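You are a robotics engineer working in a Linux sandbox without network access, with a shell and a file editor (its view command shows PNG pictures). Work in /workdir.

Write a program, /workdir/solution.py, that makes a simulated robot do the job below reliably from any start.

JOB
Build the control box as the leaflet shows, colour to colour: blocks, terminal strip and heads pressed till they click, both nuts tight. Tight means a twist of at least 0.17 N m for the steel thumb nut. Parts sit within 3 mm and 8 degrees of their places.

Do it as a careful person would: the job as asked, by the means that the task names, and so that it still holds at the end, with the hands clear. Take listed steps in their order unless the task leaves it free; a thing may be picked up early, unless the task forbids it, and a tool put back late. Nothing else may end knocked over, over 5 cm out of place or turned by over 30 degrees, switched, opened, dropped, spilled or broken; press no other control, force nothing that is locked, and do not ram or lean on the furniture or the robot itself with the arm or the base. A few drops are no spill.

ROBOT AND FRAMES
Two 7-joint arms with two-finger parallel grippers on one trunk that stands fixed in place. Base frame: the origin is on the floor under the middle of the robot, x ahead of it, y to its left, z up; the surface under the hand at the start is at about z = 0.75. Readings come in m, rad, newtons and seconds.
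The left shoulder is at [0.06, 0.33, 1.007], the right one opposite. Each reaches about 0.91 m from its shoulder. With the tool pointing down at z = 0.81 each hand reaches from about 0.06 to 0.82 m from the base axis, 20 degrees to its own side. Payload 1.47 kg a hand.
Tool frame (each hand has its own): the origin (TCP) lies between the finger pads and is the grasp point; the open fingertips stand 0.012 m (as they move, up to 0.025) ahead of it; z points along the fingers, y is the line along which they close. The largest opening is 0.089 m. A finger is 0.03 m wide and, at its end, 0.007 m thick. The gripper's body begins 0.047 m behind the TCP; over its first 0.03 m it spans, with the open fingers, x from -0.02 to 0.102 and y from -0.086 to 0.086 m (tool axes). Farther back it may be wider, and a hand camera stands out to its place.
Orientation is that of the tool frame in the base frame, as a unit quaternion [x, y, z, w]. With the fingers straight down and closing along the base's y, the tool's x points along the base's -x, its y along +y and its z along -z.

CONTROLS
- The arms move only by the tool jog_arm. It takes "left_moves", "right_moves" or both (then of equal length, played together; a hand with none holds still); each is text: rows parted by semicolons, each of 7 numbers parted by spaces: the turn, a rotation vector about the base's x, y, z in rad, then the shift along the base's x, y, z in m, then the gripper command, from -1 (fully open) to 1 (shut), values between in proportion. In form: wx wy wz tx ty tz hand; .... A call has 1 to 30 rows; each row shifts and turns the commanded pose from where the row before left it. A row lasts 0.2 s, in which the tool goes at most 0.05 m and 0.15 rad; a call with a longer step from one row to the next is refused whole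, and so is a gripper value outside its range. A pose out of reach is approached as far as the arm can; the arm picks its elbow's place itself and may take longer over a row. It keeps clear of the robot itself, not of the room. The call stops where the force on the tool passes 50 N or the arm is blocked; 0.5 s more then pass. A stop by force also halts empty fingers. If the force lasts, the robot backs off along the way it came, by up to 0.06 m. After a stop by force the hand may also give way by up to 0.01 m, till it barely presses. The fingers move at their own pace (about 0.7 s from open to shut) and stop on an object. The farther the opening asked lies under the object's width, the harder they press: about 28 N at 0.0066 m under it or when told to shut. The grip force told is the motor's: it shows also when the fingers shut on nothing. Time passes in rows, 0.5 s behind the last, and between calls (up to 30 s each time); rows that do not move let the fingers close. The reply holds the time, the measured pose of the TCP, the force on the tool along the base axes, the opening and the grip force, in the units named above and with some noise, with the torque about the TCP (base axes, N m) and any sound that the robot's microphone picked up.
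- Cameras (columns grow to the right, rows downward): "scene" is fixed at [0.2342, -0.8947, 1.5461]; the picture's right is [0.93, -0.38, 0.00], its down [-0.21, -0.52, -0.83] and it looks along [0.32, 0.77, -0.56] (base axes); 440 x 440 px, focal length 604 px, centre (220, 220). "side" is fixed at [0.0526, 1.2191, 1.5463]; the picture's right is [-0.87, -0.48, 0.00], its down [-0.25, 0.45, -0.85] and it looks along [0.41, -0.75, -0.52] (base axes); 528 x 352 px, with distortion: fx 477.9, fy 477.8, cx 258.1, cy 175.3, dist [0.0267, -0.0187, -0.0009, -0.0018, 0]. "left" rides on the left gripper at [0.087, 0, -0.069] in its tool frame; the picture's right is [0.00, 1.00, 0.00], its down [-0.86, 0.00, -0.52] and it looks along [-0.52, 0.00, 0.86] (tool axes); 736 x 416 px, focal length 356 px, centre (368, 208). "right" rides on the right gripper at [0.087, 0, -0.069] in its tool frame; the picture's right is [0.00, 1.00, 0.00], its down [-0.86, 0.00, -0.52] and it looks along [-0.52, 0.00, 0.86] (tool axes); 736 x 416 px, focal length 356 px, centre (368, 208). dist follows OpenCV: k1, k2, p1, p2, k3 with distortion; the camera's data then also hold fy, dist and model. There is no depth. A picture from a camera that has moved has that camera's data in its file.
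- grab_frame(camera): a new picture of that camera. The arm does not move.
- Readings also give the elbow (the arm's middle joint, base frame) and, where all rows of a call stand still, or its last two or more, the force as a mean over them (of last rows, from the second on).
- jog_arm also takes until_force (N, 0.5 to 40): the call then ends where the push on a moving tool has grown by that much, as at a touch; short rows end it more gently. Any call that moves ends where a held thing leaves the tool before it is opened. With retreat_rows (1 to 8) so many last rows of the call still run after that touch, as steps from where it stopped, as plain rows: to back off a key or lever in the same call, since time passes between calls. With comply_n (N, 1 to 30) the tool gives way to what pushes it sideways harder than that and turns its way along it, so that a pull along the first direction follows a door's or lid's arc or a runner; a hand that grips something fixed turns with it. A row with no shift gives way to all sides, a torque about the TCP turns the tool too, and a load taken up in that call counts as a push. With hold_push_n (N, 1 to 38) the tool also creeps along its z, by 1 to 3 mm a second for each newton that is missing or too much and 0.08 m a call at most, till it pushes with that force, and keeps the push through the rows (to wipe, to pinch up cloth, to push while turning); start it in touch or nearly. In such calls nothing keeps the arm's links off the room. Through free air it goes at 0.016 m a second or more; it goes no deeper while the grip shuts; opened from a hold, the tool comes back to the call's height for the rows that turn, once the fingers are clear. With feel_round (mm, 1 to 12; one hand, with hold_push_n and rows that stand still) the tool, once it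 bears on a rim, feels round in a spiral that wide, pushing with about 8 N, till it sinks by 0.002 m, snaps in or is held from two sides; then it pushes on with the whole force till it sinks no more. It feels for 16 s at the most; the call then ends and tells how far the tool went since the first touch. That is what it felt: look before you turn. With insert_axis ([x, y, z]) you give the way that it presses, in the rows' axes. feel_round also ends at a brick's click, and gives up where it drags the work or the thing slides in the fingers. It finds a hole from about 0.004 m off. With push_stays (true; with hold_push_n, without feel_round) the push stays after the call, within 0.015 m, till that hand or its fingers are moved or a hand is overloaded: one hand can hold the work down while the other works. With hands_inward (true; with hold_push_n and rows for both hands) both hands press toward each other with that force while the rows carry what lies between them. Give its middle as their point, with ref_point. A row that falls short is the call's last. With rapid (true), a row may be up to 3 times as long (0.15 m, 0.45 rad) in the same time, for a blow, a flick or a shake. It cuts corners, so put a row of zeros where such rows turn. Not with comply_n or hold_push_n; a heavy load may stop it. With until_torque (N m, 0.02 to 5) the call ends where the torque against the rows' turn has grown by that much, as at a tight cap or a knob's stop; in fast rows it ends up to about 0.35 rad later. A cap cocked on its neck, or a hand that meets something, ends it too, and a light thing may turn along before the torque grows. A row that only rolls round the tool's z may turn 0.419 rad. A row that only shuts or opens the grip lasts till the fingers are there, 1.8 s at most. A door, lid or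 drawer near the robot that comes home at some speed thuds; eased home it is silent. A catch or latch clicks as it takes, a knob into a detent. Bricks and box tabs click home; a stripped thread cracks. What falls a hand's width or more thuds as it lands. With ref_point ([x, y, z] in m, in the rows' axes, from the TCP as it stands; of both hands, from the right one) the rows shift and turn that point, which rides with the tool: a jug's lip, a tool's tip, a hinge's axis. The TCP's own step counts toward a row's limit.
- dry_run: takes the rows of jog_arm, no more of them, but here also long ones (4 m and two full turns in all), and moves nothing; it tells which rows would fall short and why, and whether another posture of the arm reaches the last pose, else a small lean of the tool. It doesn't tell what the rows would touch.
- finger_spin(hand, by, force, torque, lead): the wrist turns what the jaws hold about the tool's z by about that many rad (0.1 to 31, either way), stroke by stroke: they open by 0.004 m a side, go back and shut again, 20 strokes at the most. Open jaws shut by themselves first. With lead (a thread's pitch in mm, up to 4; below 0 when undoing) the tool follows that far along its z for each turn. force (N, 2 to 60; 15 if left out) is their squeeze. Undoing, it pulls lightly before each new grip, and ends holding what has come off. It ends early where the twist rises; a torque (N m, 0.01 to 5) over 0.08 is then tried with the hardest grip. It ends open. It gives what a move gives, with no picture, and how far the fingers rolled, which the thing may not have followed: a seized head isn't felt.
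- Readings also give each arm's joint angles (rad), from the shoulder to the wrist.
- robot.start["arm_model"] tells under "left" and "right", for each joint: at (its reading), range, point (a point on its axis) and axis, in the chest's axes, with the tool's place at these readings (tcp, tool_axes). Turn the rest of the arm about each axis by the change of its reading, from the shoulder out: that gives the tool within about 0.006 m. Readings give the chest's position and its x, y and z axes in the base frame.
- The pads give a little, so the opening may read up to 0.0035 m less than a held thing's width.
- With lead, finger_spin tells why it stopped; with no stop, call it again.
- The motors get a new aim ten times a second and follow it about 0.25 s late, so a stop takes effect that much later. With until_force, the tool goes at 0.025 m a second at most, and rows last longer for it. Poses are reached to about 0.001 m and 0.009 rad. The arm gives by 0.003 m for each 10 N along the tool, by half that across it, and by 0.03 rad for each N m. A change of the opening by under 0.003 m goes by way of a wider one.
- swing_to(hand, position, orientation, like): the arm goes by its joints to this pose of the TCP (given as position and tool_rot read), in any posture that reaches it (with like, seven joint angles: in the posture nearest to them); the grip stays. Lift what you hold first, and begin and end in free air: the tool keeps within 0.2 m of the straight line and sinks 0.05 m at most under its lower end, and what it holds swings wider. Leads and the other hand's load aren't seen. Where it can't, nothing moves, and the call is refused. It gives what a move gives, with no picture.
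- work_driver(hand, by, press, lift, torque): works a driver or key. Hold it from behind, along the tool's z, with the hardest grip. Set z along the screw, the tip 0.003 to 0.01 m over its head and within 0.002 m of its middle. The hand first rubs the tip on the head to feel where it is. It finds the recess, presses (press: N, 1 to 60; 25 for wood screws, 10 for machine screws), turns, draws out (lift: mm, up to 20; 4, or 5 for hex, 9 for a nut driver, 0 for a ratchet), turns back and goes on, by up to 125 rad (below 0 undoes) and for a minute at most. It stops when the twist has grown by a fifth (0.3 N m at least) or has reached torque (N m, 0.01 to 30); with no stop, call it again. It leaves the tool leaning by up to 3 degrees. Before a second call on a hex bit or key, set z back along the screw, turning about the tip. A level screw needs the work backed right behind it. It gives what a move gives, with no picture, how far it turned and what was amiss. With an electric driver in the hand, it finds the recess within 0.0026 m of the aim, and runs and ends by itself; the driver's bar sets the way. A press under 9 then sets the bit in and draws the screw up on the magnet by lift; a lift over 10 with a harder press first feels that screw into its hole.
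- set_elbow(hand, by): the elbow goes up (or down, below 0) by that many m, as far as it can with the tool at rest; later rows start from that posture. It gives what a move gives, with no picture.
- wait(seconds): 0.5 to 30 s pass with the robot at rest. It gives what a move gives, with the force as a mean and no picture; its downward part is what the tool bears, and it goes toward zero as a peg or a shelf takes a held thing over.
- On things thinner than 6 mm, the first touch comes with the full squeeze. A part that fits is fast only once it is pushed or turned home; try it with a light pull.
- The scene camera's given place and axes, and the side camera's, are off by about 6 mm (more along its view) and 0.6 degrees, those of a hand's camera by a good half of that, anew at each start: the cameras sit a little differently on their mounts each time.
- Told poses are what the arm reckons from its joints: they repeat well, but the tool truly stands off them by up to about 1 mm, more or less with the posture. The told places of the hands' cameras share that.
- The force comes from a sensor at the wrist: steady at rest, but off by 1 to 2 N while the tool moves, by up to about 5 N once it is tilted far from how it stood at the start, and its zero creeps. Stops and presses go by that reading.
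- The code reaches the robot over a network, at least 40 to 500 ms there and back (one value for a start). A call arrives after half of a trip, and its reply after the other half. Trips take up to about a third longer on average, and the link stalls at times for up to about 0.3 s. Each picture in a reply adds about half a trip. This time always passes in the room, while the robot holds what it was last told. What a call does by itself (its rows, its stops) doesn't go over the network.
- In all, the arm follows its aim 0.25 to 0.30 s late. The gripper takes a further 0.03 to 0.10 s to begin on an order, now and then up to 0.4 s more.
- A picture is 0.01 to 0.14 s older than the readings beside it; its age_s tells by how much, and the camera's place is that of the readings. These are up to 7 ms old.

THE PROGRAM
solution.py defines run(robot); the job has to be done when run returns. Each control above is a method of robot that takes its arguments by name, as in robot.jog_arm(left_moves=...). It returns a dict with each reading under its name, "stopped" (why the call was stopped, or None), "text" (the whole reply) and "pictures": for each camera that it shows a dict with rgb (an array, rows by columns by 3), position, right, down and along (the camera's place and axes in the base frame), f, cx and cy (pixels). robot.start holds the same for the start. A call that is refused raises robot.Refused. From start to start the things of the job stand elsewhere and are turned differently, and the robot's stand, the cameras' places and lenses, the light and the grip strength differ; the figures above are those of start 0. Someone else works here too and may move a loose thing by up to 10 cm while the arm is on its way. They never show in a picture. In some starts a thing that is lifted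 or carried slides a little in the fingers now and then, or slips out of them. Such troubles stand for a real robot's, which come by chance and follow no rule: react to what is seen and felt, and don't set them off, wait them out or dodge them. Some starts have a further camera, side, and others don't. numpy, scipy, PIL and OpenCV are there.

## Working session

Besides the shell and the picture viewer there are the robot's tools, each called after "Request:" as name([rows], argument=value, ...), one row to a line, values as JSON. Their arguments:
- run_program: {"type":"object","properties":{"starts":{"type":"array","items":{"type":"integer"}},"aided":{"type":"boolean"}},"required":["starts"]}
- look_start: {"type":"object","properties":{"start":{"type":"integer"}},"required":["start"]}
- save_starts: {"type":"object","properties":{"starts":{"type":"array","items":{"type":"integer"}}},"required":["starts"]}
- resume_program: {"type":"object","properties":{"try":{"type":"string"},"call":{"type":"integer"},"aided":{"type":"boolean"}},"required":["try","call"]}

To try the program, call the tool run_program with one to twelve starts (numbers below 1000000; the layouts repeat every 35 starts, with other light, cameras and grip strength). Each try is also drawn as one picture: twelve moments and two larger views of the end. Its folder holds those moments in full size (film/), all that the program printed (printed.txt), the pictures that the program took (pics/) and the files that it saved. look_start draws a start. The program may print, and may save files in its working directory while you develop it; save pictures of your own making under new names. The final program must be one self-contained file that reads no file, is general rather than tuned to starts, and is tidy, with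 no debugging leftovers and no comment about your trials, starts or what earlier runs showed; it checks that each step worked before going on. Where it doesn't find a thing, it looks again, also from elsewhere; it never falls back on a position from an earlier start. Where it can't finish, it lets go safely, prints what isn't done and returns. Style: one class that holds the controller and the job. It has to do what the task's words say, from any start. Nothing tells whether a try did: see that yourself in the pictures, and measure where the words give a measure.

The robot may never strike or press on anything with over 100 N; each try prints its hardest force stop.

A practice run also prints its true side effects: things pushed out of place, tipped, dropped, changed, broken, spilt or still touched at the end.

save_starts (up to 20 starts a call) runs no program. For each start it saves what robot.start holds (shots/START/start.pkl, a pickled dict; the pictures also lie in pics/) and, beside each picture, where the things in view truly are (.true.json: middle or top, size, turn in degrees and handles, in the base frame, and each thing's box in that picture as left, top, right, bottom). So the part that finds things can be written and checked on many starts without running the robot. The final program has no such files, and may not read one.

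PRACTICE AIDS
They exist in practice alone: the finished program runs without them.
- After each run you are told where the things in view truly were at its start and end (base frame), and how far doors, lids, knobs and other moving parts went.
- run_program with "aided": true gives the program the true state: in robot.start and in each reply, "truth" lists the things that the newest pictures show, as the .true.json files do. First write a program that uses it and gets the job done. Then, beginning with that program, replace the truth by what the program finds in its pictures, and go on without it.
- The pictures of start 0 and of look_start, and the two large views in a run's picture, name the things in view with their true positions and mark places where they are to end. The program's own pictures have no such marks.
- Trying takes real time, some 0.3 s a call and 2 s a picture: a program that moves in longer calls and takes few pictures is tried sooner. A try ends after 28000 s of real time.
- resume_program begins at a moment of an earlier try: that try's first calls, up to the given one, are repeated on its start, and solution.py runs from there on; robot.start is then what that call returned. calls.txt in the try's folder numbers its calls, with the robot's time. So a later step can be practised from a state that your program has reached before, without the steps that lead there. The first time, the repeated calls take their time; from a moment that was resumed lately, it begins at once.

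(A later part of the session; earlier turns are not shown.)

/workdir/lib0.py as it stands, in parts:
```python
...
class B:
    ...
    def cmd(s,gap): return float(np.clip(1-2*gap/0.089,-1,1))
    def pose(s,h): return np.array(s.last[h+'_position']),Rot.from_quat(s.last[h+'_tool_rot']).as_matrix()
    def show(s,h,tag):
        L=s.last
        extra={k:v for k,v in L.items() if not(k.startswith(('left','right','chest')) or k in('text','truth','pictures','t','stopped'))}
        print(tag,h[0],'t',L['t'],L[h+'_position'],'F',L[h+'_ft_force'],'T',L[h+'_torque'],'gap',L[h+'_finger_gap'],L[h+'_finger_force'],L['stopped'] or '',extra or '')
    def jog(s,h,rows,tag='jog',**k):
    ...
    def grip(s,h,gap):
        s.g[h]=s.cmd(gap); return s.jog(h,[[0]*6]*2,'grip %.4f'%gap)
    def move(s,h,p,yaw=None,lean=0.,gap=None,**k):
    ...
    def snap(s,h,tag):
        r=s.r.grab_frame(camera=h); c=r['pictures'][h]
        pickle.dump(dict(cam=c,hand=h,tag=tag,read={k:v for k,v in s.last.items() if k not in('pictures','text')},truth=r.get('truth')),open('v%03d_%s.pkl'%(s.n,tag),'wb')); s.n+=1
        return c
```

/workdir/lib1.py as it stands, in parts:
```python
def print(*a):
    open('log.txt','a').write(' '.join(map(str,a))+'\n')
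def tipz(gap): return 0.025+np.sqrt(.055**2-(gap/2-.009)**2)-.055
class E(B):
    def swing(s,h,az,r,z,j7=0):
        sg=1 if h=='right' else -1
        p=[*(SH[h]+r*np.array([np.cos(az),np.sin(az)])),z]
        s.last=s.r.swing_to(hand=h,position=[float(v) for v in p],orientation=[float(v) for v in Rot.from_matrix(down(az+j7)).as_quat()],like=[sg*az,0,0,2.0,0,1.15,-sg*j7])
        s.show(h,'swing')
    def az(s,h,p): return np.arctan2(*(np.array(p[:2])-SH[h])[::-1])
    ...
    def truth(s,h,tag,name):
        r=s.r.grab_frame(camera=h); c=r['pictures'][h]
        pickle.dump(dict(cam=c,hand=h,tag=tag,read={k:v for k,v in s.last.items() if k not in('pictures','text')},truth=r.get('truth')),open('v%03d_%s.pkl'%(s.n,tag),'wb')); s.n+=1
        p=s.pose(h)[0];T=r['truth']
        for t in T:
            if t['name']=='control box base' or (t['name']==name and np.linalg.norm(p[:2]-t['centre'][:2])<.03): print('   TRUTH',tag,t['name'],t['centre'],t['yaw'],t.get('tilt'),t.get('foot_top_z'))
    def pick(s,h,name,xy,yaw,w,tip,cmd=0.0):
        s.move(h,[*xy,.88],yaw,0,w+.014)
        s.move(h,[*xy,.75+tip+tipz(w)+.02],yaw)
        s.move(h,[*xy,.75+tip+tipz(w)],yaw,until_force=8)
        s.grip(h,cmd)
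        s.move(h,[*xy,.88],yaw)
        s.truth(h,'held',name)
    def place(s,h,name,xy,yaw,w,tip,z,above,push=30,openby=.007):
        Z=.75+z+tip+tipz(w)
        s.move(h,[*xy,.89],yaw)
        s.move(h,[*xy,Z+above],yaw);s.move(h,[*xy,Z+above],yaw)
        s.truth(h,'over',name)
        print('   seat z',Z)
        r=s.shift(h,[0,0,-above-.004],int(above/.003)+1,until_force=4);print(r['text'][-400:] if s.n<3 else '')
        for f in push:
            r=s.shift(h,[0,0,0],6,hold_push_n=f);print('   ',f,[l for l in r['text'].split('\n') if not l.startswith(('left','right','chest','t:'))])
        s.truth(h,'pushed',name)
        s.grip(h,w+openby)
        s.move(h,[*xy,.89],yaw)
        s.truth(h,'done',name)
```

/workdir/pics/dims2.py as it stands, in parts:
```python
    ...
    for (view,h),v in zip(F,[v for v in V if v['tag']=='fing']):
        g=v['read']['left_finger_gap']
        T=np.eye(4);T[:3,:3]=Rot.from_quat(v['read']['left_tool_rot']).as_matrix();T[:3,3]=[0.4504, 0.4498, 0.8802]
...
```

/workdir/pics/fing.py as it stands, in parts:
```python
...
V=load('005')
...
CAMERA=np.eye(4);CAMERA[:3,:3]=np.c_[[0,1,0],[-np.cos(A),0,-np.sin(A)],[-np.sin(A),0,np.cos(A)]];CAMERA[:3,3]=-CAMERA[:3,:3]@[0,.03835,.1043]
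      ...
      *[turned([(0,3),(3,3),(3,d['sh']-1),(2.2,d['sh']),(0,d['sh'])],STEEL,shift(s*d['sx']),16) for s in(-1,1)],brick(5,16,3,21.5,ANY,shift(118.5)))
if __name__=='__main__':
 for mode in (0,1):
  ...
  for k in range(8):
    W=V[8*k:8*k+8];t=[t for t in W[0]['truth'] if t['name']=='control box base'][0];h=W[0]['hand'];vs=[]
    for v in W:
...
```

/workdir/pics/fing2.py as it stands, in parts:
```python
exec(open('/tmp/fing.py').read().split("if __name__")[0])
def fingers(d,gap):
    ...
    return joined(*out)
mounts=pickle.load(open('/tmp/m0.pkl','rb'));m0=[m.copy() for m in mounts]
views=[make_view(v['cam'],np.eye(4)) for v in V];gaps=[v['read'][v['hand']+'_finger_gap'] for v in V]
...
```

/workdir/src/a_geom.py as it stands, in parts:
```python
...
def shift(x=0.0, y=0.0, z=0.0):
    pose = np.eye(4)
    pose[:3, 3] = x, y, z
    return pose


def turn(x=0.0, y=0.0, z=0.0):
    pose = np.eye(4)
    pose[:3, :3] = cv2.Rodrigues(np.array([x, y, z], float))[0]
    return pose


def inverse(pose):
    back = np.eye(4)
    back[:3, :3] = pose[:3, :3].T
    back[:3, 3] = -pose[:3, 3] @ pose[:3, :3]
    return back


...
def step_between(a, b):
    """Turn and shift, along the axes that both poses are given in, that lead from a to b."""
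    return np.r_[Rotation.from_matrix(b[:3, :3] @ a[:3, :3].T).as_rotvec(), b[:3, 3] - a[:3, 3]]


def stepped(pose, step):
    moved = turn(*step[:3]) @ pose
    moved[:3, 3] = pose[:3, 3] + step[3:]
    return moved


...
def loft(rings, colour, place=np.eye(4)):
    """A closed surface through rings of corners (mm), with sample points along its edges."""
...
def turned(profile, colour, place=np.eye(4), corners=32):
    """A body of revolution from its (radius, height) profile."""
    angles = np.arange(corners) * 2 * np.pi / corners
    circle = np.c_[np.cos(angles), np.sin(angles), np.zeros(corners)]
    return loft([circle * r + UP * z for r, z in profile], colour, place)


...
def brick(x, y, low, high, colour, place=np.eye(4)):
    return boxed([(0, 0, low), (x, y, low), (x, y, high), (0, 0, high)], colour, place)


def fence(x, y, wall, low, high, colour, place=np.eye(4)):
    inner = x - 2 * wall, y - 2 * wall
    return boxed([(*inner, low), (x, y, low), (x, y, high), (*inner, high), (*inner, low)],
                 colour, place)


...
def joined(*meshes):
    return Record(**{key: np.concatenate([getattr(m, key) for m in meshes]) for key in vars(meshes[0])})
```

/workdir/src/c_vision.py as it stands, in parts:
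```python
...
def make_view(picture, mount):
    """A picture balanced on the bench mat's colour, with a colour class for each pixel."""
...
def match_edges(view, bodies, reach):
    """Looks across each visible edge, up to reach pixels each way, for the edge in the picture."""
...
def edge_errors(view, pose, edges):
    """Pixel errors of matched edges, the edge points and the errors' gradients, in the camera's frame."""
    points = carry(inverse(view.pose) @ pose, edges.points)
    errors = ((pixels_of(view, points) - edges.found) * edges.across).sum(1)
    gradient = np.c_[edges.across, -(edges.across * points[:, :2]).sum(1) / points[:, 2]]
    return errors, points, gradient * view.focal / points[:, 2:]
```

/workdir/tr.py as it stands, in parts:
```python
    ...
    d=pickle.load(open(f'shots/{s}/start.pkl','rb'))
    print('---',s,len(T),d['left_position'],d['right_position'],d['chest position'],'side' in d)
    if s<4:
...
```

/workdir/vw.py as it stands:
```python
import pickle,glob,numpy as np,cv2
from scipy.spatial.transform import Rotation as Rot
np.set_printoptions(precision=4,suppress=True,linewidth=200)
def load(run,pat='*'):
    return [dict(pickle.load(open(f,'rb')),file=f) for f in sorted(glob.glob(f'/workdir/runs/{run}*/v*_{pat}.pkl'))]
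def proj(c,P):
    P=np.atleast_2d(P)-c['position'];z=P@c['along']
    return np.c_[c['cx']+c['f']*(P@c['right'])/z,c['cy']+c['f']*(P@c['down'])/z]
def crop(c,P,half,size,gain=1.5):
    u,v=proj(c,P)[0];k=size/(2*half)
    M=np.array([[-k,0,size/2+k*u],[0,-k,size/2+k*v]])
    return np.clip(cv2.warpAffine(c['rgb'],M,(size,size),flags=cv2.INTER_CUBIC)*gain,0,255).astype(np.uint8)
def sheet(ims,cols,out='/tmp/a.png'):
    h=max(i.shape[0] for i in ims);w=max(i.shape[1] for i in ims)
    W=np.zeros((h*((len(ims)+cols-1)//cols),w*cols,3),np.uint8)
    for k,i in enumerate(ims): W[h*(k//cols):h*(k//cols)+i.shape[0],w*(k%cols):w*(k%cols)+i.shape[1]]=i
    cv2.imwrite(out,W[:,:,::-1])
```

View /tmp/a.png

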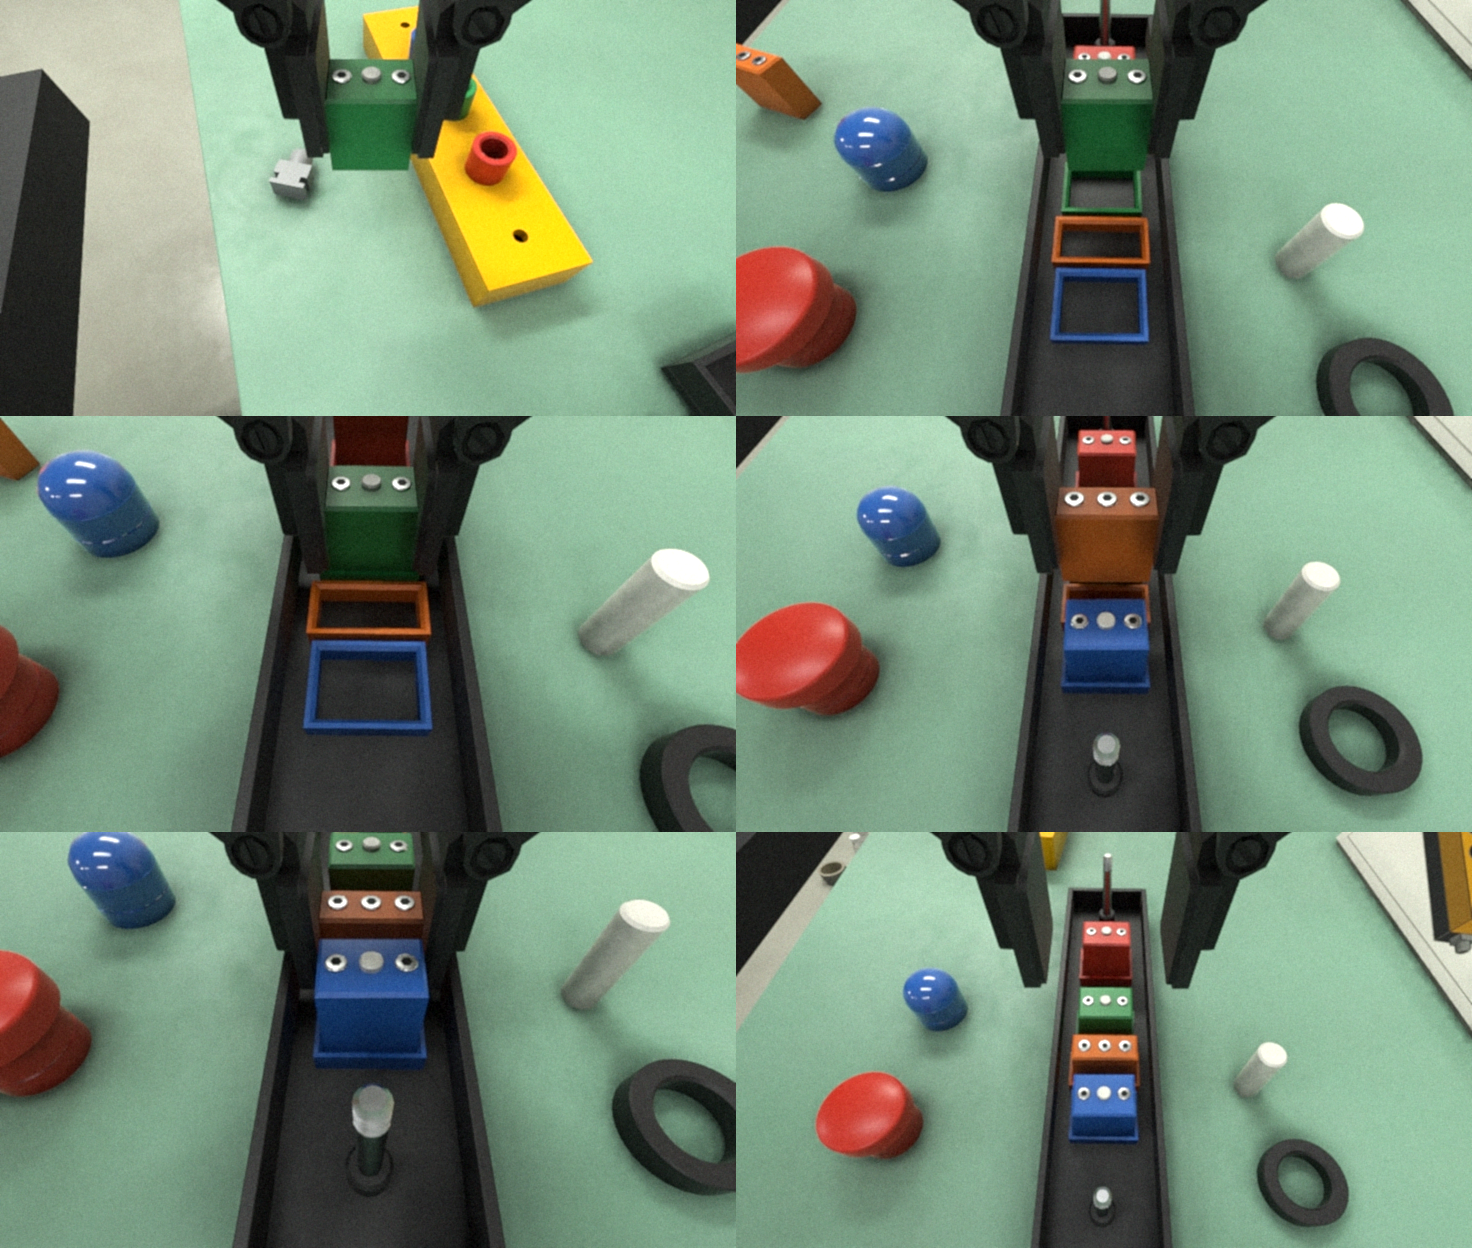

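```bash
cd /workdir && grep -o "STOP.*\|'heard.*" runs/006_start20/log.txt | head; grep -o "{'stop.*" runs/006_start20/log.txt | tail -2; mkdir -p dev; cat > dev/joint.py <<'EOF'
exec(open('/tmp/fing.py').read().split("if __name__")[0])
def fingers(d,gap):
    gap=gap*1000
    tip=d['z0']+np.sqrt(55**2-(gap/2-d['y0'])**2)-55
    out=[]
    for side in (0,np.pi):
        at=turn(z=side)@shift(0,gap/2*d['gs'],tip)
        a,b,c=d['pw'],d['pz'],d['pc']
        o=[(a,-38),(a,b-c),(a-.3*c,b-.3*c),(a-c,b),(c-a,b),(.3*c-a,b-.3*c),(-a,b-c),(-a,-38)]
        pad=loft([[(x*k,y,-20+(z+20)*k) for x,z in o] for k,y in((0,d['y1']),(1,d['y1']),(1,d['py']),(0,d['py']))],BLACK,at)
        out+=[pad,brick(2*d['w'],d['y2']-d['y1'],-40,0,BLACK,at@shift(y=(d['y1']+d['y2'])/2)),brick(2*d['rw'],d['y3']-5,-45,d['rz'],BLACK,at@shift(y=(5+d['y3'])/2)),
            brick(34,30,-62,-36,ANY,at@shift(y=14))]
    return joined(*out)
def base(d):
    return joined(fence(d['L'],d['W'],d['wall'],d['lift'],d['h'],BLACK),brick(235,53,d['lift'],d['floor'],BLACK),
      *[fence(d['fx']+dx,d['fy']+dy,d['fw'],d['floor'],d['fh'],c,shift(x*52)) for x,c,dx,dy in((-1,RED,0,0),(0,GREEN,0,0),(1,BLUE,0,0),(.5,ORANGE,-6,4))],
      *[turned([(0,8),(3,8),(3,d['sh']-1),(2.2,d['sh']),(0,d['sh'])],STEEL,shift(s*d['sx']),16) for s in(-1,1)],brick(5,16,7,25.5,ANY,shift(118.5)))
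if __name__=='__main__':
  views=[make_view(v['cam'],np.eye(4)) for v in V];gaps=[v['read'][v['hand']+'_finger_gap'] for v in V]
  d=dict(z0=25,y0=9,gs=1,pw=14.9,pz=.1,pc=3.2,py=0,y1=2.1,y2=7,w=15.1,rw=7.3,y3=14,rz=-9.3,L=240.1,W=58.1,wall=3.01,h=24.01,lift=4.01,floor=8.01,fx=26.51,fy=34.51,fw=2.51,fh=16.52,sh=63.1,sx=97)
  for fixed in (('gs','y0','z0'),()):
    free=[k for k in d if k not in fixed];sc=np.array([.01 if k=='gs' else 1 for k in free])
    mounts=[inverse(CAMERA)@shift(z=-.004)@CAMERA@m for m in pickle.load(open('/tmp/m0.pkl','rb'))]
    poses=[]
    for k in range(4):
        t=[t for t in V[16*k]['truth'] if t['name']=='control box base'][0];poses.append(shift(*t['centre'][:2],.75)@turn(z=np.radians(t['yaw'])))
    vo=np.zeros((64,3))
    for reach in (10,6,4,3,2,2):
        n=48+12+192+len(free);Js=[];rs=[];ws=[];D0=252
        for i,(view,gap) in enumerate(zip(views,gaps)):
          for fn,pose,cam in((lambda d:fingers(d,gap),np.eye(4),CAMERA),(base,poses[i//16],shift(*vo[i])@view.told)):
            m=fn(d);view.pose=cam@mounts[i//8]
            bodies=[(m,pose)]+([(fingers(d,gap),cam@inverse(CAMERA))] if fn is base else [])
            e=match_edges(view,bodies,reach)
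            r,X,g=edge_errors(view,pose,e);key={p.tobytes():j for j,p in enumerate(m.points)};idx=[key[p.tobytes()] for p in e.points]
            J=np.zeros((len(r),n),np.float32);J[:,i//8*6:i//8*6+6]=-np.c_[np.cross(X,g),g];gw=g@view.pose[:3,:3].T
            if fn is base:
                c=48+3*(i//16);J[:,c:c+3]=np.c_[np.cross(e.points@pose[:3,:3].T,gw)[:,2],gw[:,:2]];J[:,60+3*i:63+3*i]=-gw
            for k,nm in enumerate(free):
                if (list(d).index(nm)>=13)!=(fn is base): continue
                m2=fn({**d,nm:d[nm]+1e-6})
                if len(m2.points)==len(m.points): J[:,D0+k]=(gw*((m2.points-m.points)[idx]@pose[:3,:3].T)/1e-6).sum(1)
            Js.append(J);rs.append(r);ws.append(e.weight)
        J,r,w=map(np.concatenate,(Js,rs,ws));x=np.zeros(n)
        from scipy import sparse
        J=sparse.csr_matrix(J).astype(float)
        prior=np.r_[np.tile([1/.005**2]*3+[1/.003**2]*3,8)*3,np.full(12,1e-3),np.full(192,3/.0004**2),.1/sc**2];x0=np.r_[np.concatenate([step_between(np.eye(4),b) for b in mounts]),np.zeros(12),vo.ravel(),np.zeros(len(free))]
        for s in (reach,reach/2,reach/4,reach/5):
            W=w/(1+((r+J@x)/s)**2);x=-np.linalg.solve((J.T@J.multiply(W[:,None])).toarray()+np.diag(prior),J.T@(W*r)+prior*x0)
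        for k in range(8): mounts[k]=mounts[k]@stepped(np.eye(4),x[6*k:6*k+6])
        for k in range(4): poses[k]=stepped(poses[k],np.r_[0,0,x[48+3*k:51+3*k],0])
        vo+=x[60:252].reshape(-1,3)
        for k,nm in enumerate(free): d[nm]+=x[D0+k]
    print(np.median(abs(r+J@x)[w>.2]),{k:round(float(v),2 if k!='gs' else 4) for k,v in d.items()},vo.std(0)*1000,vo.mean(0)*1000)
    M=np.array([step_between(CAMERA,CAMERA@m)*1000 for m in mounts]);print(M,M.mean(0))
    pickle.dump((d,mounts),open('/workdir/dev/joint%d.pkl'%len(fixed),'wb'))
EOF
time python dev/joint.py
```

```text
'heard': 'snap'}
'heard: snap']
'heard': 'snap'}
'heard: snap']
'heard': 'snap', 'stopped in row 12 (left hand)': "the force on the tool changed by as much as was asked; the commanded pose now lies on the row's line, as far along as the tool got"}
'heard': 'snap', 'stopped in row 11 (left hand)': "the force on the tool changed by as much as was asked; the commanded pose now lies on the row's line, as far along as the tool got"}
{'stopped in row 8 (left hand)': "the force on the tool changed by as much as was asked; the commanded pose now lies on the row's line, as far along as the tool got"}
{'stopped in row 10 (left hand)': "the force on the tool changed by as much as was asked; the commanded pose now lies on the row's line, as far along as the tool got"}
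[[ 0.     -0.8559 -0.5172  0.0868]
 [ 1.      0.      0.      0.    ]
 [ 0.     -0.5172  0.8559 -0.0694]
 [ 0.      0.      0.      1.    ]]
0.2961496992611189 {'z0': 25.0, 'y0': 9.0, 'gs': 1.0, 'pw': 14.75, 'pz': 0.53, 'pc': 3.04, 'py': -0.01, 'y1': 2.24, 'y2': 7.12, 'w': 15.25, 'rw': 7.56, 'y3': 13.88, 'rz': -9.59, 'L': 239.98, 'W': 57.86, 'wall': 3.31, 'h': 21.68, 'lift': 0.89, 'floor': 6.11, 'fx': 26.46, 'fy': 34.38, 'fw': 2.51, 'fh': 14.04, 'sh': 60.88, 'sx': 96.95} [0.4931 0.3129 0.1863] [-0.     -0.     -0.0003]
[[ 5.5436  3.8363 -4.1374  1.9208  1.0095  3.292 ]
 [-0.8466 -1.0789 -0.5885  3.0983  1.7192 -3.589 ]
 [-3.5775  6.5771 -4.4823  1.5211 -0.1238  3.2031]
 [-7.6206  2.7246 -6.7403  2.4377 -0.7641 -3.0311]
 [ 4.0779 -2.4853  6.7508  2.1258  2.4707 -0.4103]
 [ 1.5388 -1.3918  2.9739  1.6654  1.6412  1.9203]
 [ 2.3812 -0.7364 -1.7605  0.6614  0.5351  3.9171]
 [ 2.0096 -2.4765  1.3005  0.3221 -4.2053  1.998 ]] [ 0.4383  0.6211 -0.8355  1.7191  0.2853  0.9125]
0.29158366424544924 {'z0': 23.89, 'y0': 9.09, 'gs': 1.0067, 'pw': 14.9, 'pz': 0.62, 'pc': 3.33, 'py': -0.1, 'y1': 2.15, 'y2': 7.07, 'w': 15.23, 'rw': 7.31, 'y3': 13.97, 'rz': -9.3, 'L': 240.05, 'W': 57.87, 'wall': 3.3, 'h': 22.92, 'lift': 2.02, 'floor': 7.32, 'fx': 26.47, 'fy': 34.41, 'fw': 2.52, 'fh': 15.23, 'sh': 58.87, 'sx': 97.08} [0.4752 0.2398 0.1788] [ 0.      0.     -0.0001]
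[[ 5.4626  2.8607 -4.1867  2.2512  1.0041  2.0614]
 [-0.8534 -2.1058 -0.5654  3.4457  1.7287 -4.8445]
 [-3.6284  5.882  -4.444   1.8266 -0.1235  1.9504]
 [-7.6589  1.7391 -6.6599  2.7713 -0.7653 -4.2738]
 [ 4.0287 -3.2428  6.5976  2.4521  2.4668 -1.693 ]
 [ 1.544  -2.3598  2.9552  1.9914  1.6486  0.6962]
 [ 2.2398 -1.5523 -1.81    0.9766  0.5245  2.6618]
 [ 1.9392 -3.3952  1.3066  0.6419 -4.2331  0.7554]] [ 0.3842 -0.2718 -0.8508  2.0446  0.2813 -0.3358]
real	2m4.577s
user	1m57.106s
sys	0m1.654s
```

```bash
cd /workdir && cat > dev/held.py <<'EOF'
exec(open('dev/joint.py').read().split("if __name__=='__main__':\n  views")[0])
V=load('006');d,_=pickle.load(open('dev/joint0.pkl','rb'))
def calib(vs):
    mount=np.eye(4)
    for reach in (24,12,6,3,2,2):
        Js=[];rs=[];ws=[]
        for view,gap in vs:
            view.pose=CAMERA@mount;e=match_edges(view,[(fingers(d,gap),np.eye(4))],reach);r,X,g=edge_errors(view,np.eye(4),e)
            Js.append(-np.c_[np.cross(X,g),g]);rs.append(r);ws.append(e.weight)
        J,r,w=map(np.concatenate,(Js,rs,ws));x=np.zeros(6);prior=np.array([1/.006**2]*3+[1/.004**2]*3)*reach
        for s in (reach,reach/2,reach/4,reach/5):
            W=w/(1+((r+J@x)/s)**2);x=-np.linalg.solve(J.T@(J*W[:,None])+np.diag(prior),J.T@(W*r)+prior*step_between(np.eye(4),mount))
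        mount=mount@stepped(np.eye(4),x)
    return mount
views=[make_view(v['cam'],np.eye(4)) for v in V];gaps=[v['read']['left_finger_gap'] for v in V]
m=calib([(views[i],gaps[i]) for i in (0,3,4,7,8,11,12,15)]);print(step_between(CAMERA,CAMERA@m)*1000)
for i,col,x,y,h in ((4,GREEN,20,28,32),(8,BLUE,20,28,32),(12,ORANGE,14,32,30),(13,ORANGE,14,32,30)):
    view=views[i];view.pose=view.told@m;p=np.array(V[i]['read']['left_position'])
    t=min(V[i]['truth'],key=lambda t:np.linalg.norm(p-t['centre']));pose=shift(*t['centre'][:2],t['foot_top_z'][0])@turn(z=np.radians(t['yaw']));h+=.013
    for reach in (12,8,4,2,2):
        M=brick(x,y,0,h,col);e=match_edges(view,[(M,pose),(fingers(d,gaps[i]),view.told@inverse(CAMERA))],reach);r,X,g=edge_errors(view,pose,e);gw=g@view.pose[:3,:3].T
        J=np.c_[np.cross(e.points@pose[:3,:3].T,gw),gw,(gw@pose[:3,2])*e.points[:,2]/h];xx=np.zeros(7)
        for s in (reach,reach/2,reach/4):
            W=e.weight/(1+((r+J@xx)/s)**2);xx=-np.linalg.solve(J.T@(J*W[:,None])+np.diag([1e4,1e4,1e2,1,1,1,.01]),J.T@(W*r))
        pose=stepped(pose,xx[:6]);h+=xx[6]
    print(t['centre'],t['foot_top_z'],p,pose[:3,3],h,np.median(abs(r)))
EOF
python dev/held.py
```

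```text
[[ 0.     -0.8559 -0.5172  0.0868]
 [ 1.      0.      0.      0.    ]
 [ 0.     -0.5172  0.8559 -0.0694]
 [ 0.      0.      0.      1.    ]]
[ 0.3306  2.4797 -6.4696  2.2708  0.4216  2.137 ]
[0.372, 0.202, 0.859] [0.841, 0.877] [0.3706 0.2015 0.8795] [0.3704 0.2027 0.8406] 32.459124611722444 0.11412696540355852
[0.34, -0.111, 0.861] [0.843, 0.879] [ 0.3387 -0.1112  0.8809] [ 0.3381 -0.1098  0.8417] 32.29148104512291 0.3212164044380308
[0.341, 0.031, 0.858] [0.842, 0.874] [0.3404 0.0314 0.8801] [0.3398 0.0319 0.8406] 29.717684085230534 0.1954528316855376
[0.52, -0.056, 0.806] [0.79, 0.822] [ 0.5194 -0.0562  0.8279] [ 0.5186 -0.0568  0.7842] 35.14624721833312 0.25936163961888015
```

```bash
cd /workdir && python - <<'EOF'
s=open('lib0.py').read()
s=s.replace("k.startswith(('left','right','chest'))","k.startswith(('left','right','chest','stopped'))").replace("L['stopped'] or ''","(L['stopped'] or '').replace(\"the force on the tool changed by as much as was asked; the commanded pose now lies on the row's line, as far along as the tool got\",'TOUCH')")
open('lib0.py','w').write(s)
s=open('lib1.py').read()
s=s.replace("    def place(",'''    def present(s,name):
        s.move('left',[.45,0.0,.99],1.57);s.snap('right','side_'+name.split()[-1])
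        s.move('left',[.45,0.0,1.06],1.57);s.snap('right','under_'+name.split()[-1])
        s.move('left',[.45,0.1,1.0],1.57)
    def place(''').replace(";print(r['text'][-400:] if s.n<3 else '')","").replace(";print('   ',f,[l for l in r['text'].split('\\n') if not l.startswith(('left','right','chest','t:'))])","")
open('lib1.py','w').write(s)
EOF
cat lib0.py lib1.py > solution.py; cat >> solution.py <<'EOF'
def run(robot):
    b=E(robot);h='left'
    c=np.array([.5195,-.030]);Y=np.radians(-89);ax=np.array([np.cos(Y),np.sin(Y)])
    def show(name,yaw=1.57):
        b.move('left',[.45,0.15,1.0],yaw)
        b.move('right',[.45,-.33,1.02],-1.57,-1.03);b.move('right',[.45,-.11,1.0],-1.57,-1.03)
        for z in (.99,1.07):
            b.move('left',[.45,0.0 if yaw else .04,z],yaw);b.snap('right','side')
        b.move('left',[.45,0.1,1.0],yaw)
        b.move('right',[.4,-.5,1.05],-.5,0)
    Yg=np.radians(57);g=np.array([.345,.268])+np.array([np.cos(Yg),np.sin(Yg)])*.009
    b.pick(h,'cable gland',g,Yg,.022,.003)
    show('gland');show('gland',0)
    b.place(h,'cable gland',c+ax*(.1295+.009),Y,.022,.003,.008,.022,(6,12))
    b.move(h,[*(c+ax*.12),.86],Y+1.57,0,.08);b.snap(h,'gl')
    b.move(h,[*(c+ax*.12),.90],Y+1.57,0,.08)
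    b.pick(h,'control box cover',[.453,.267],np.radians(85),.058,.012)
    show('cover',0)
    b.move(h,[*c,.89],Y);b.move(h,[*c,.75+.07+.012+tipz(.058)],Y);b.truth(h,'cov','control box cover')
EOF
```

```text
(no output)
```

Request:
resume_program(try="006_start20", call=100, aided=true)

```text
start 20: the program ran to its end; ended at 264 s after 56 calls; force stops 0; side effects: box cover is still touched; picture: runs/007_start20/film.png
truly, at the start (base frame, m): control box base middle [0.519, -0.03, 0.781], turned -89.0 degrees; cable gland middle [0.345, 0.268, 0.758], turned 57.0 degrees; control box cover middle [0.453, 0.267, 0.775], turned 85.0 degrees; button collar middle [0.596, -0.227, 0.755], turned -145.0 degrees; plunger middle [0.48, -0.222, 0.77], turned -107.0 degrees; button collar middle [0.694, -0.435, 0.755], turned -32.0 degrees; plunger middle [0.602, -0.057, 0.77], turned 42.0 degrees; button collar middle [0.619, -0.11, 0.755], turned -90.0 degrees; pilot lamp middle [0.41, -0.203, 0.77], turned 131.0 degrees; contact block middle [0.696, 0.218, 0.768], turned 176.0 degrees; contact block middle [0.371, 0.201, 0.768], turned -110.0 degrees; contact block middle [0.338, -0.111, 0.768], turned 69.0 degrees; terminal strip middle [0.34, 0.032, 0.766], turned 71.0 degrees; steel thumb nut middle [0.564, -0.307, 0.757], turned -154.0 degrees; steel thumb nut middle [0.666, -0.294, 0.757], turned -178.0 degrees; stop mushroom middle [0.406, -0.089, 0.767], turned 124.0 degrees
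truly, at the end (base frame, m): control box base middle [0.52, -0.03, 0.781], turned -89.0 degrees; cable gland middle [0.523, -0.159, 0.765], turned -89.0 degrees; control box cover middle [0.521, -0.029, 0.845], turned -89.0 degrees; button collar middle [0.596, -0.227, 0.755], turned -145.0 degrees; plunger middle [0.48, -0.222, 0.77], turned -107.0 degrees; button collar middle [0.694, -0.435, 0.755], turned -32.0 degrees; plunger middle [0.602, -0.057, 0.77], turned 42.0 degrees; button collar middle [0.619, -0.11, 0.755], turned -90.0 degrees; pilot lamp middle [0.41, -0.203, 0.77], turned 131.0 degrees; contact block middle [0.519, 0.022, 0.776], turned 91.0 degrees; contact block middle [0.52, -0.03, 0.776], turned -88.0 degrees; contact block middle [0.521, -0.082, 0.776], turned 92.0 degrees; terminal strip middle [0.52, -0.056, 0.774], turned 91.0 degrees; steel thumb nut middle [0.564, -0.307, 0.757], turned -154.0 degrees; steel thumb nut middle [0.666, -0.294, 0.757], turned -178.0 degrees; stop mushroom middle [0.406, -0.089, 0.767], turned 124.0 degrees
```

```bash
cd /workdir && grep -v '^    q' runs/007_start20/log.txt | cut -c1-220 | grep -E '^shift|^grip|TRUTH .* (cable|control box cover)'; python -c "
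from vw import *
V=load('007');print([v['tag'] for v in V])
f=lambda i:(255*(V[i]['cam']['rgb'][::-1,::-1]/255)**.7).astype(np.uint8)
sheet([f(i) for i in (1,2,3,5,8,9,11,12)],2)"
```

```text
grip 0.0000 l t 172.1 [0.3501, 0.2756, 0.778] F [-0.4, 0.1, 0.2] T [-0.02, -0.07, 0.0] gap 0.0221 27.2  
   TRUTH held cable gland [0.345, 0.267, 0.86] 57.0 0 [0.852, 0.867]
   TRUTH over cable gland [0.523, -0.159, 0.788] -89.0 0 [0.78, 0.795]
shift l t 217.8 [0.5223, -0.1692, 0.8019] F [0.0, 0.1, 0.0] T [-0.01, -0.02, 0.01] gap 0.0221 28.4 stopped in row 4 (left hand): TOUCH 
shift l t 219.7 [0.5222, -0.169, 0.7882] F [-0.4, 0.2, -0.1] T [0.01, 0.02, 0.02] gap 0.0221 28.1  
shift l t 221.7 [0.5223, -0.1698, 0.7861] F [-5.0, 5.2, 12.3] T [0.3, 0.14, 0.08] gap 0.0221 28.0  
   TRUTH pushed cable gland [0.523, -0.16, 0.765] -89.0 2 [0.757, 0.774]
grip 0.0290 l t 223.8 [0.5223, -0.1697, 0.7863] F [0.0, 0.3, 0.1] T [-0.03, -0.02, 0.0] gap 0.0287 0.1  
   TRUTH done cable gland [0.523, -0.159, 0.765] -89.0 5 [0.756, 0.774]
grip 0.0000 l t 238.7 [0.4526, 0.2668, 0.7831] F [-0.5, 0.1, 0.8] T [-0.44, -0.04, -0.05] gap 0.0581 27.6  
   TRUTH held control box cover [0.453, 0.267, 0.872] 85.0 0 [0.847, 0.897]
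   TRUTH cov control box cover [0.521, -0.029, 0.845] -89.0 0 [0.82, 0.87]
['held', 'side', 'side', 'side', 'side', 'over', 'pushed', 'done', 'gl', 'held', 'side', 'side', 'cov']
```

View /tmp/a.png

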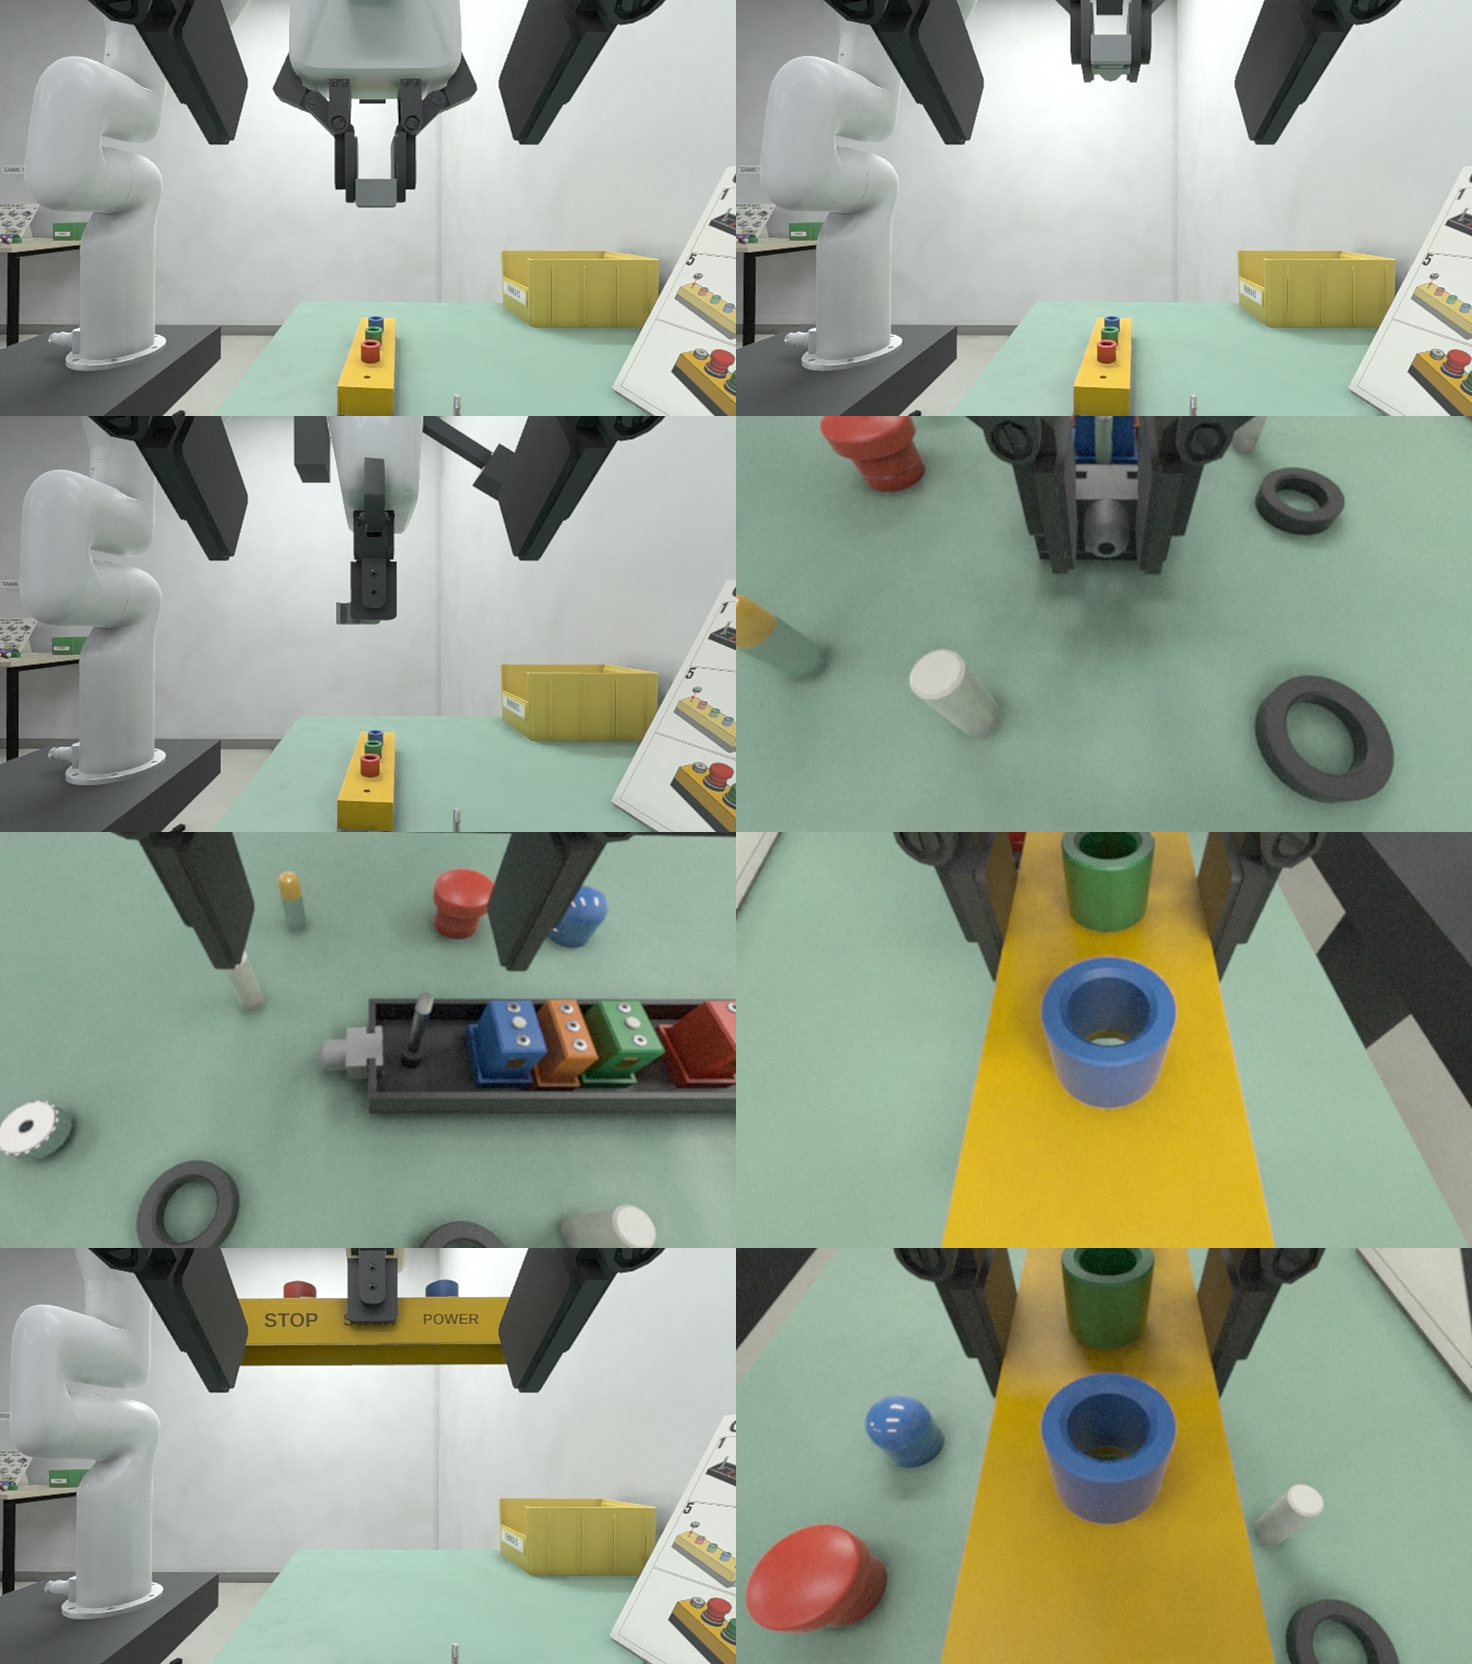

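```bash
cd /workdir && cat lib0.py lib1.py > solution.py; cat >> solution.py <<'EOF'
def run(robot):
    b=E(robot);h='left'
    c=np.array([.520,-.030]);Y=np.radians(-89);ax=np.array([np.cos(Y),np.sin(Y)])
    print('cover seat',.75+.024+.012+tipz(.058))
    b.shift(h,[0,0,-.05],20,until_force=3);b.truth(h,'cov','control box cover')
    r=b.shift(h,[0,0,0],3,hold_push_n=8,feel_round=4);print(r['text'][-300:]);b.truth(h,'cov','control box cover')
    b.shift(h,[0,0,-.05],20,until_force=3);b.truth(h,'cov','control box cover')
    b.shift(h,[0,0,0],10,hold_push_n=8);b.truth(h,'cov','control box cover')
    b.grip(h,.07);b.move(h,[*c,.92],Y);b.truth(h,'cov','control box cover')
    b.move(h,[.45,.3,1.0],0);b.swing(h,.9,.42,1.05)
    h='right';b.swing(h,0,.5,1.0)
    for xy,sx in (([.564,-.307],.097),([.666,-.294],-.097)):
        b.pick(h,'steel thumb nut',xy,1.57,.024,.003)
        q=c+ax*sx;yaw=b.az(h,q)
        Z=.75+.063+.003+tipz(.024);print('stud top at',Z)
        b.move(h,[*q,.90],yaw);b.move(h,[*q,Z+.008],yaw);b.move(h,[*q,Z+.008],yaw);b.truth(h,'nut','steel thumb nut')
        b.shift(h,[0,0,-.02],14,until_force=2);b.truth(h,'nut','steel thumb nut')
        r=b.shift(h,[0,0,0],3,hold_push_n=4);b.truth(h,'nut','steel thumb nut')
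        for i in range(4):
            r=b.last=robot.finger_spin(hand=h,by=12 if i==0 else 31,force=15,torque=.25,lead=1.0);b.show(h,'spin');print(r['text'].split('chest axes')[-1][55:]);b.truth(h,'nut','steel thumb nut')
        b.g[h]=b.cmd(.036)
        b.move(h,[*q,.90]);b.truth(h,'nut','steel thumb nut')
EOF
```

```text
(no output)
```

Request:
resume_program(try="007_start20", call=156, aided=true)

```text
start 20: the program ran to its end; ended at 448 s after 62 calls; force stops 0; side effects: none; picture: runs/008_start20/film.png
truly, at the start (base frame, m): control box base middle [0.519, -0.03, 0.781], turned -89.0 degrees; cable gland middle [0.345, 0.268, 0.758], turned 57.0 degrees; control box cover middle [0.453, 0.267, 0.775], turned 85.0 degrees; button collar middle [0.596, -0.227, 0.755], turned -145.0 degrees; plunger middle [0.48, -0.222, 0.77], turned -107.0 degrees; button collar middle [0.694, -0.435, 0.755], turned -32.0 degrees; plunger middle [0.602, -0.057, 0.77], turned 42.0 degrees; button collar middle [0.619, -0.11, 0.755], turned -90.0 degrees; pilot lamp middle [0.41, -0.203, 0.77], turned 131.0 degrees; contact block middle [0.696, 0.218, 0.768], turned 176.0 degrees; contact block middle [0.371, 0.201, 0.768], turned -110.0 degrees; contact block middle [0.338, -0.111, 0.768], turned 69.0 degrees; terminal strip middle [0.34, 0.032, 0.766], turned 71.0 degrees; steel thumb nut middle [0.564, -0.307, 0.757], turned -154.0 degrees; steel thumb nut middle [0.666, -0.294, 0.757], turned -178.0 degrees; stop mushroom middle [0.406, -0.089, 0.767], turned 124.0 degrees
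truly, at the end (base frame, m): control box base middle [0.528, -0.021, 0.781], turned -90.0 degrees; cable gland middle [0.528, -0.15, 0.765], turned -90.0 degrees; control box cover middle [0.529, -0.021, 0.799], turned -90.0 degrees; button collar middle [0.596, -0.227, 0.755], turned -145.0 degrees; plunger middle [0.48, -0.222, 0.77], turned -107.0 degrees; button collar middle [0.694, -0.435, 0.755], turned -32.0 degrees; plunger middle [0.602, -0.057, 0.77], turned 42.0 degrees; button collar middle [0.619, -0.11, 0.755], turned -90.0 degrees; pilot lamp middle [0.41, -0.203, 0.77], turned 131.0 degrees; contact block middle [0.528, 0.031, 0.776], turned 90.0 degrees; contact block middle [0.528, -0.021, 0.776], turned -89.0 degrees; contact block middle [0.528, -0.073, 0.776], turned 91.0 degrees; terminal strip middle [0.528, -0.047, 0.774], turned 91.0 degrees; steel thumb nut middle [0.483, -0.118, 0.757], turned 96.0 degrees; steel thumb nut middle [0.514, 0.085, 0.811], turned -87.0 degrees; stop mushroom middle [0.406, -0.089, 0.767], turned 124.0 degrees
```

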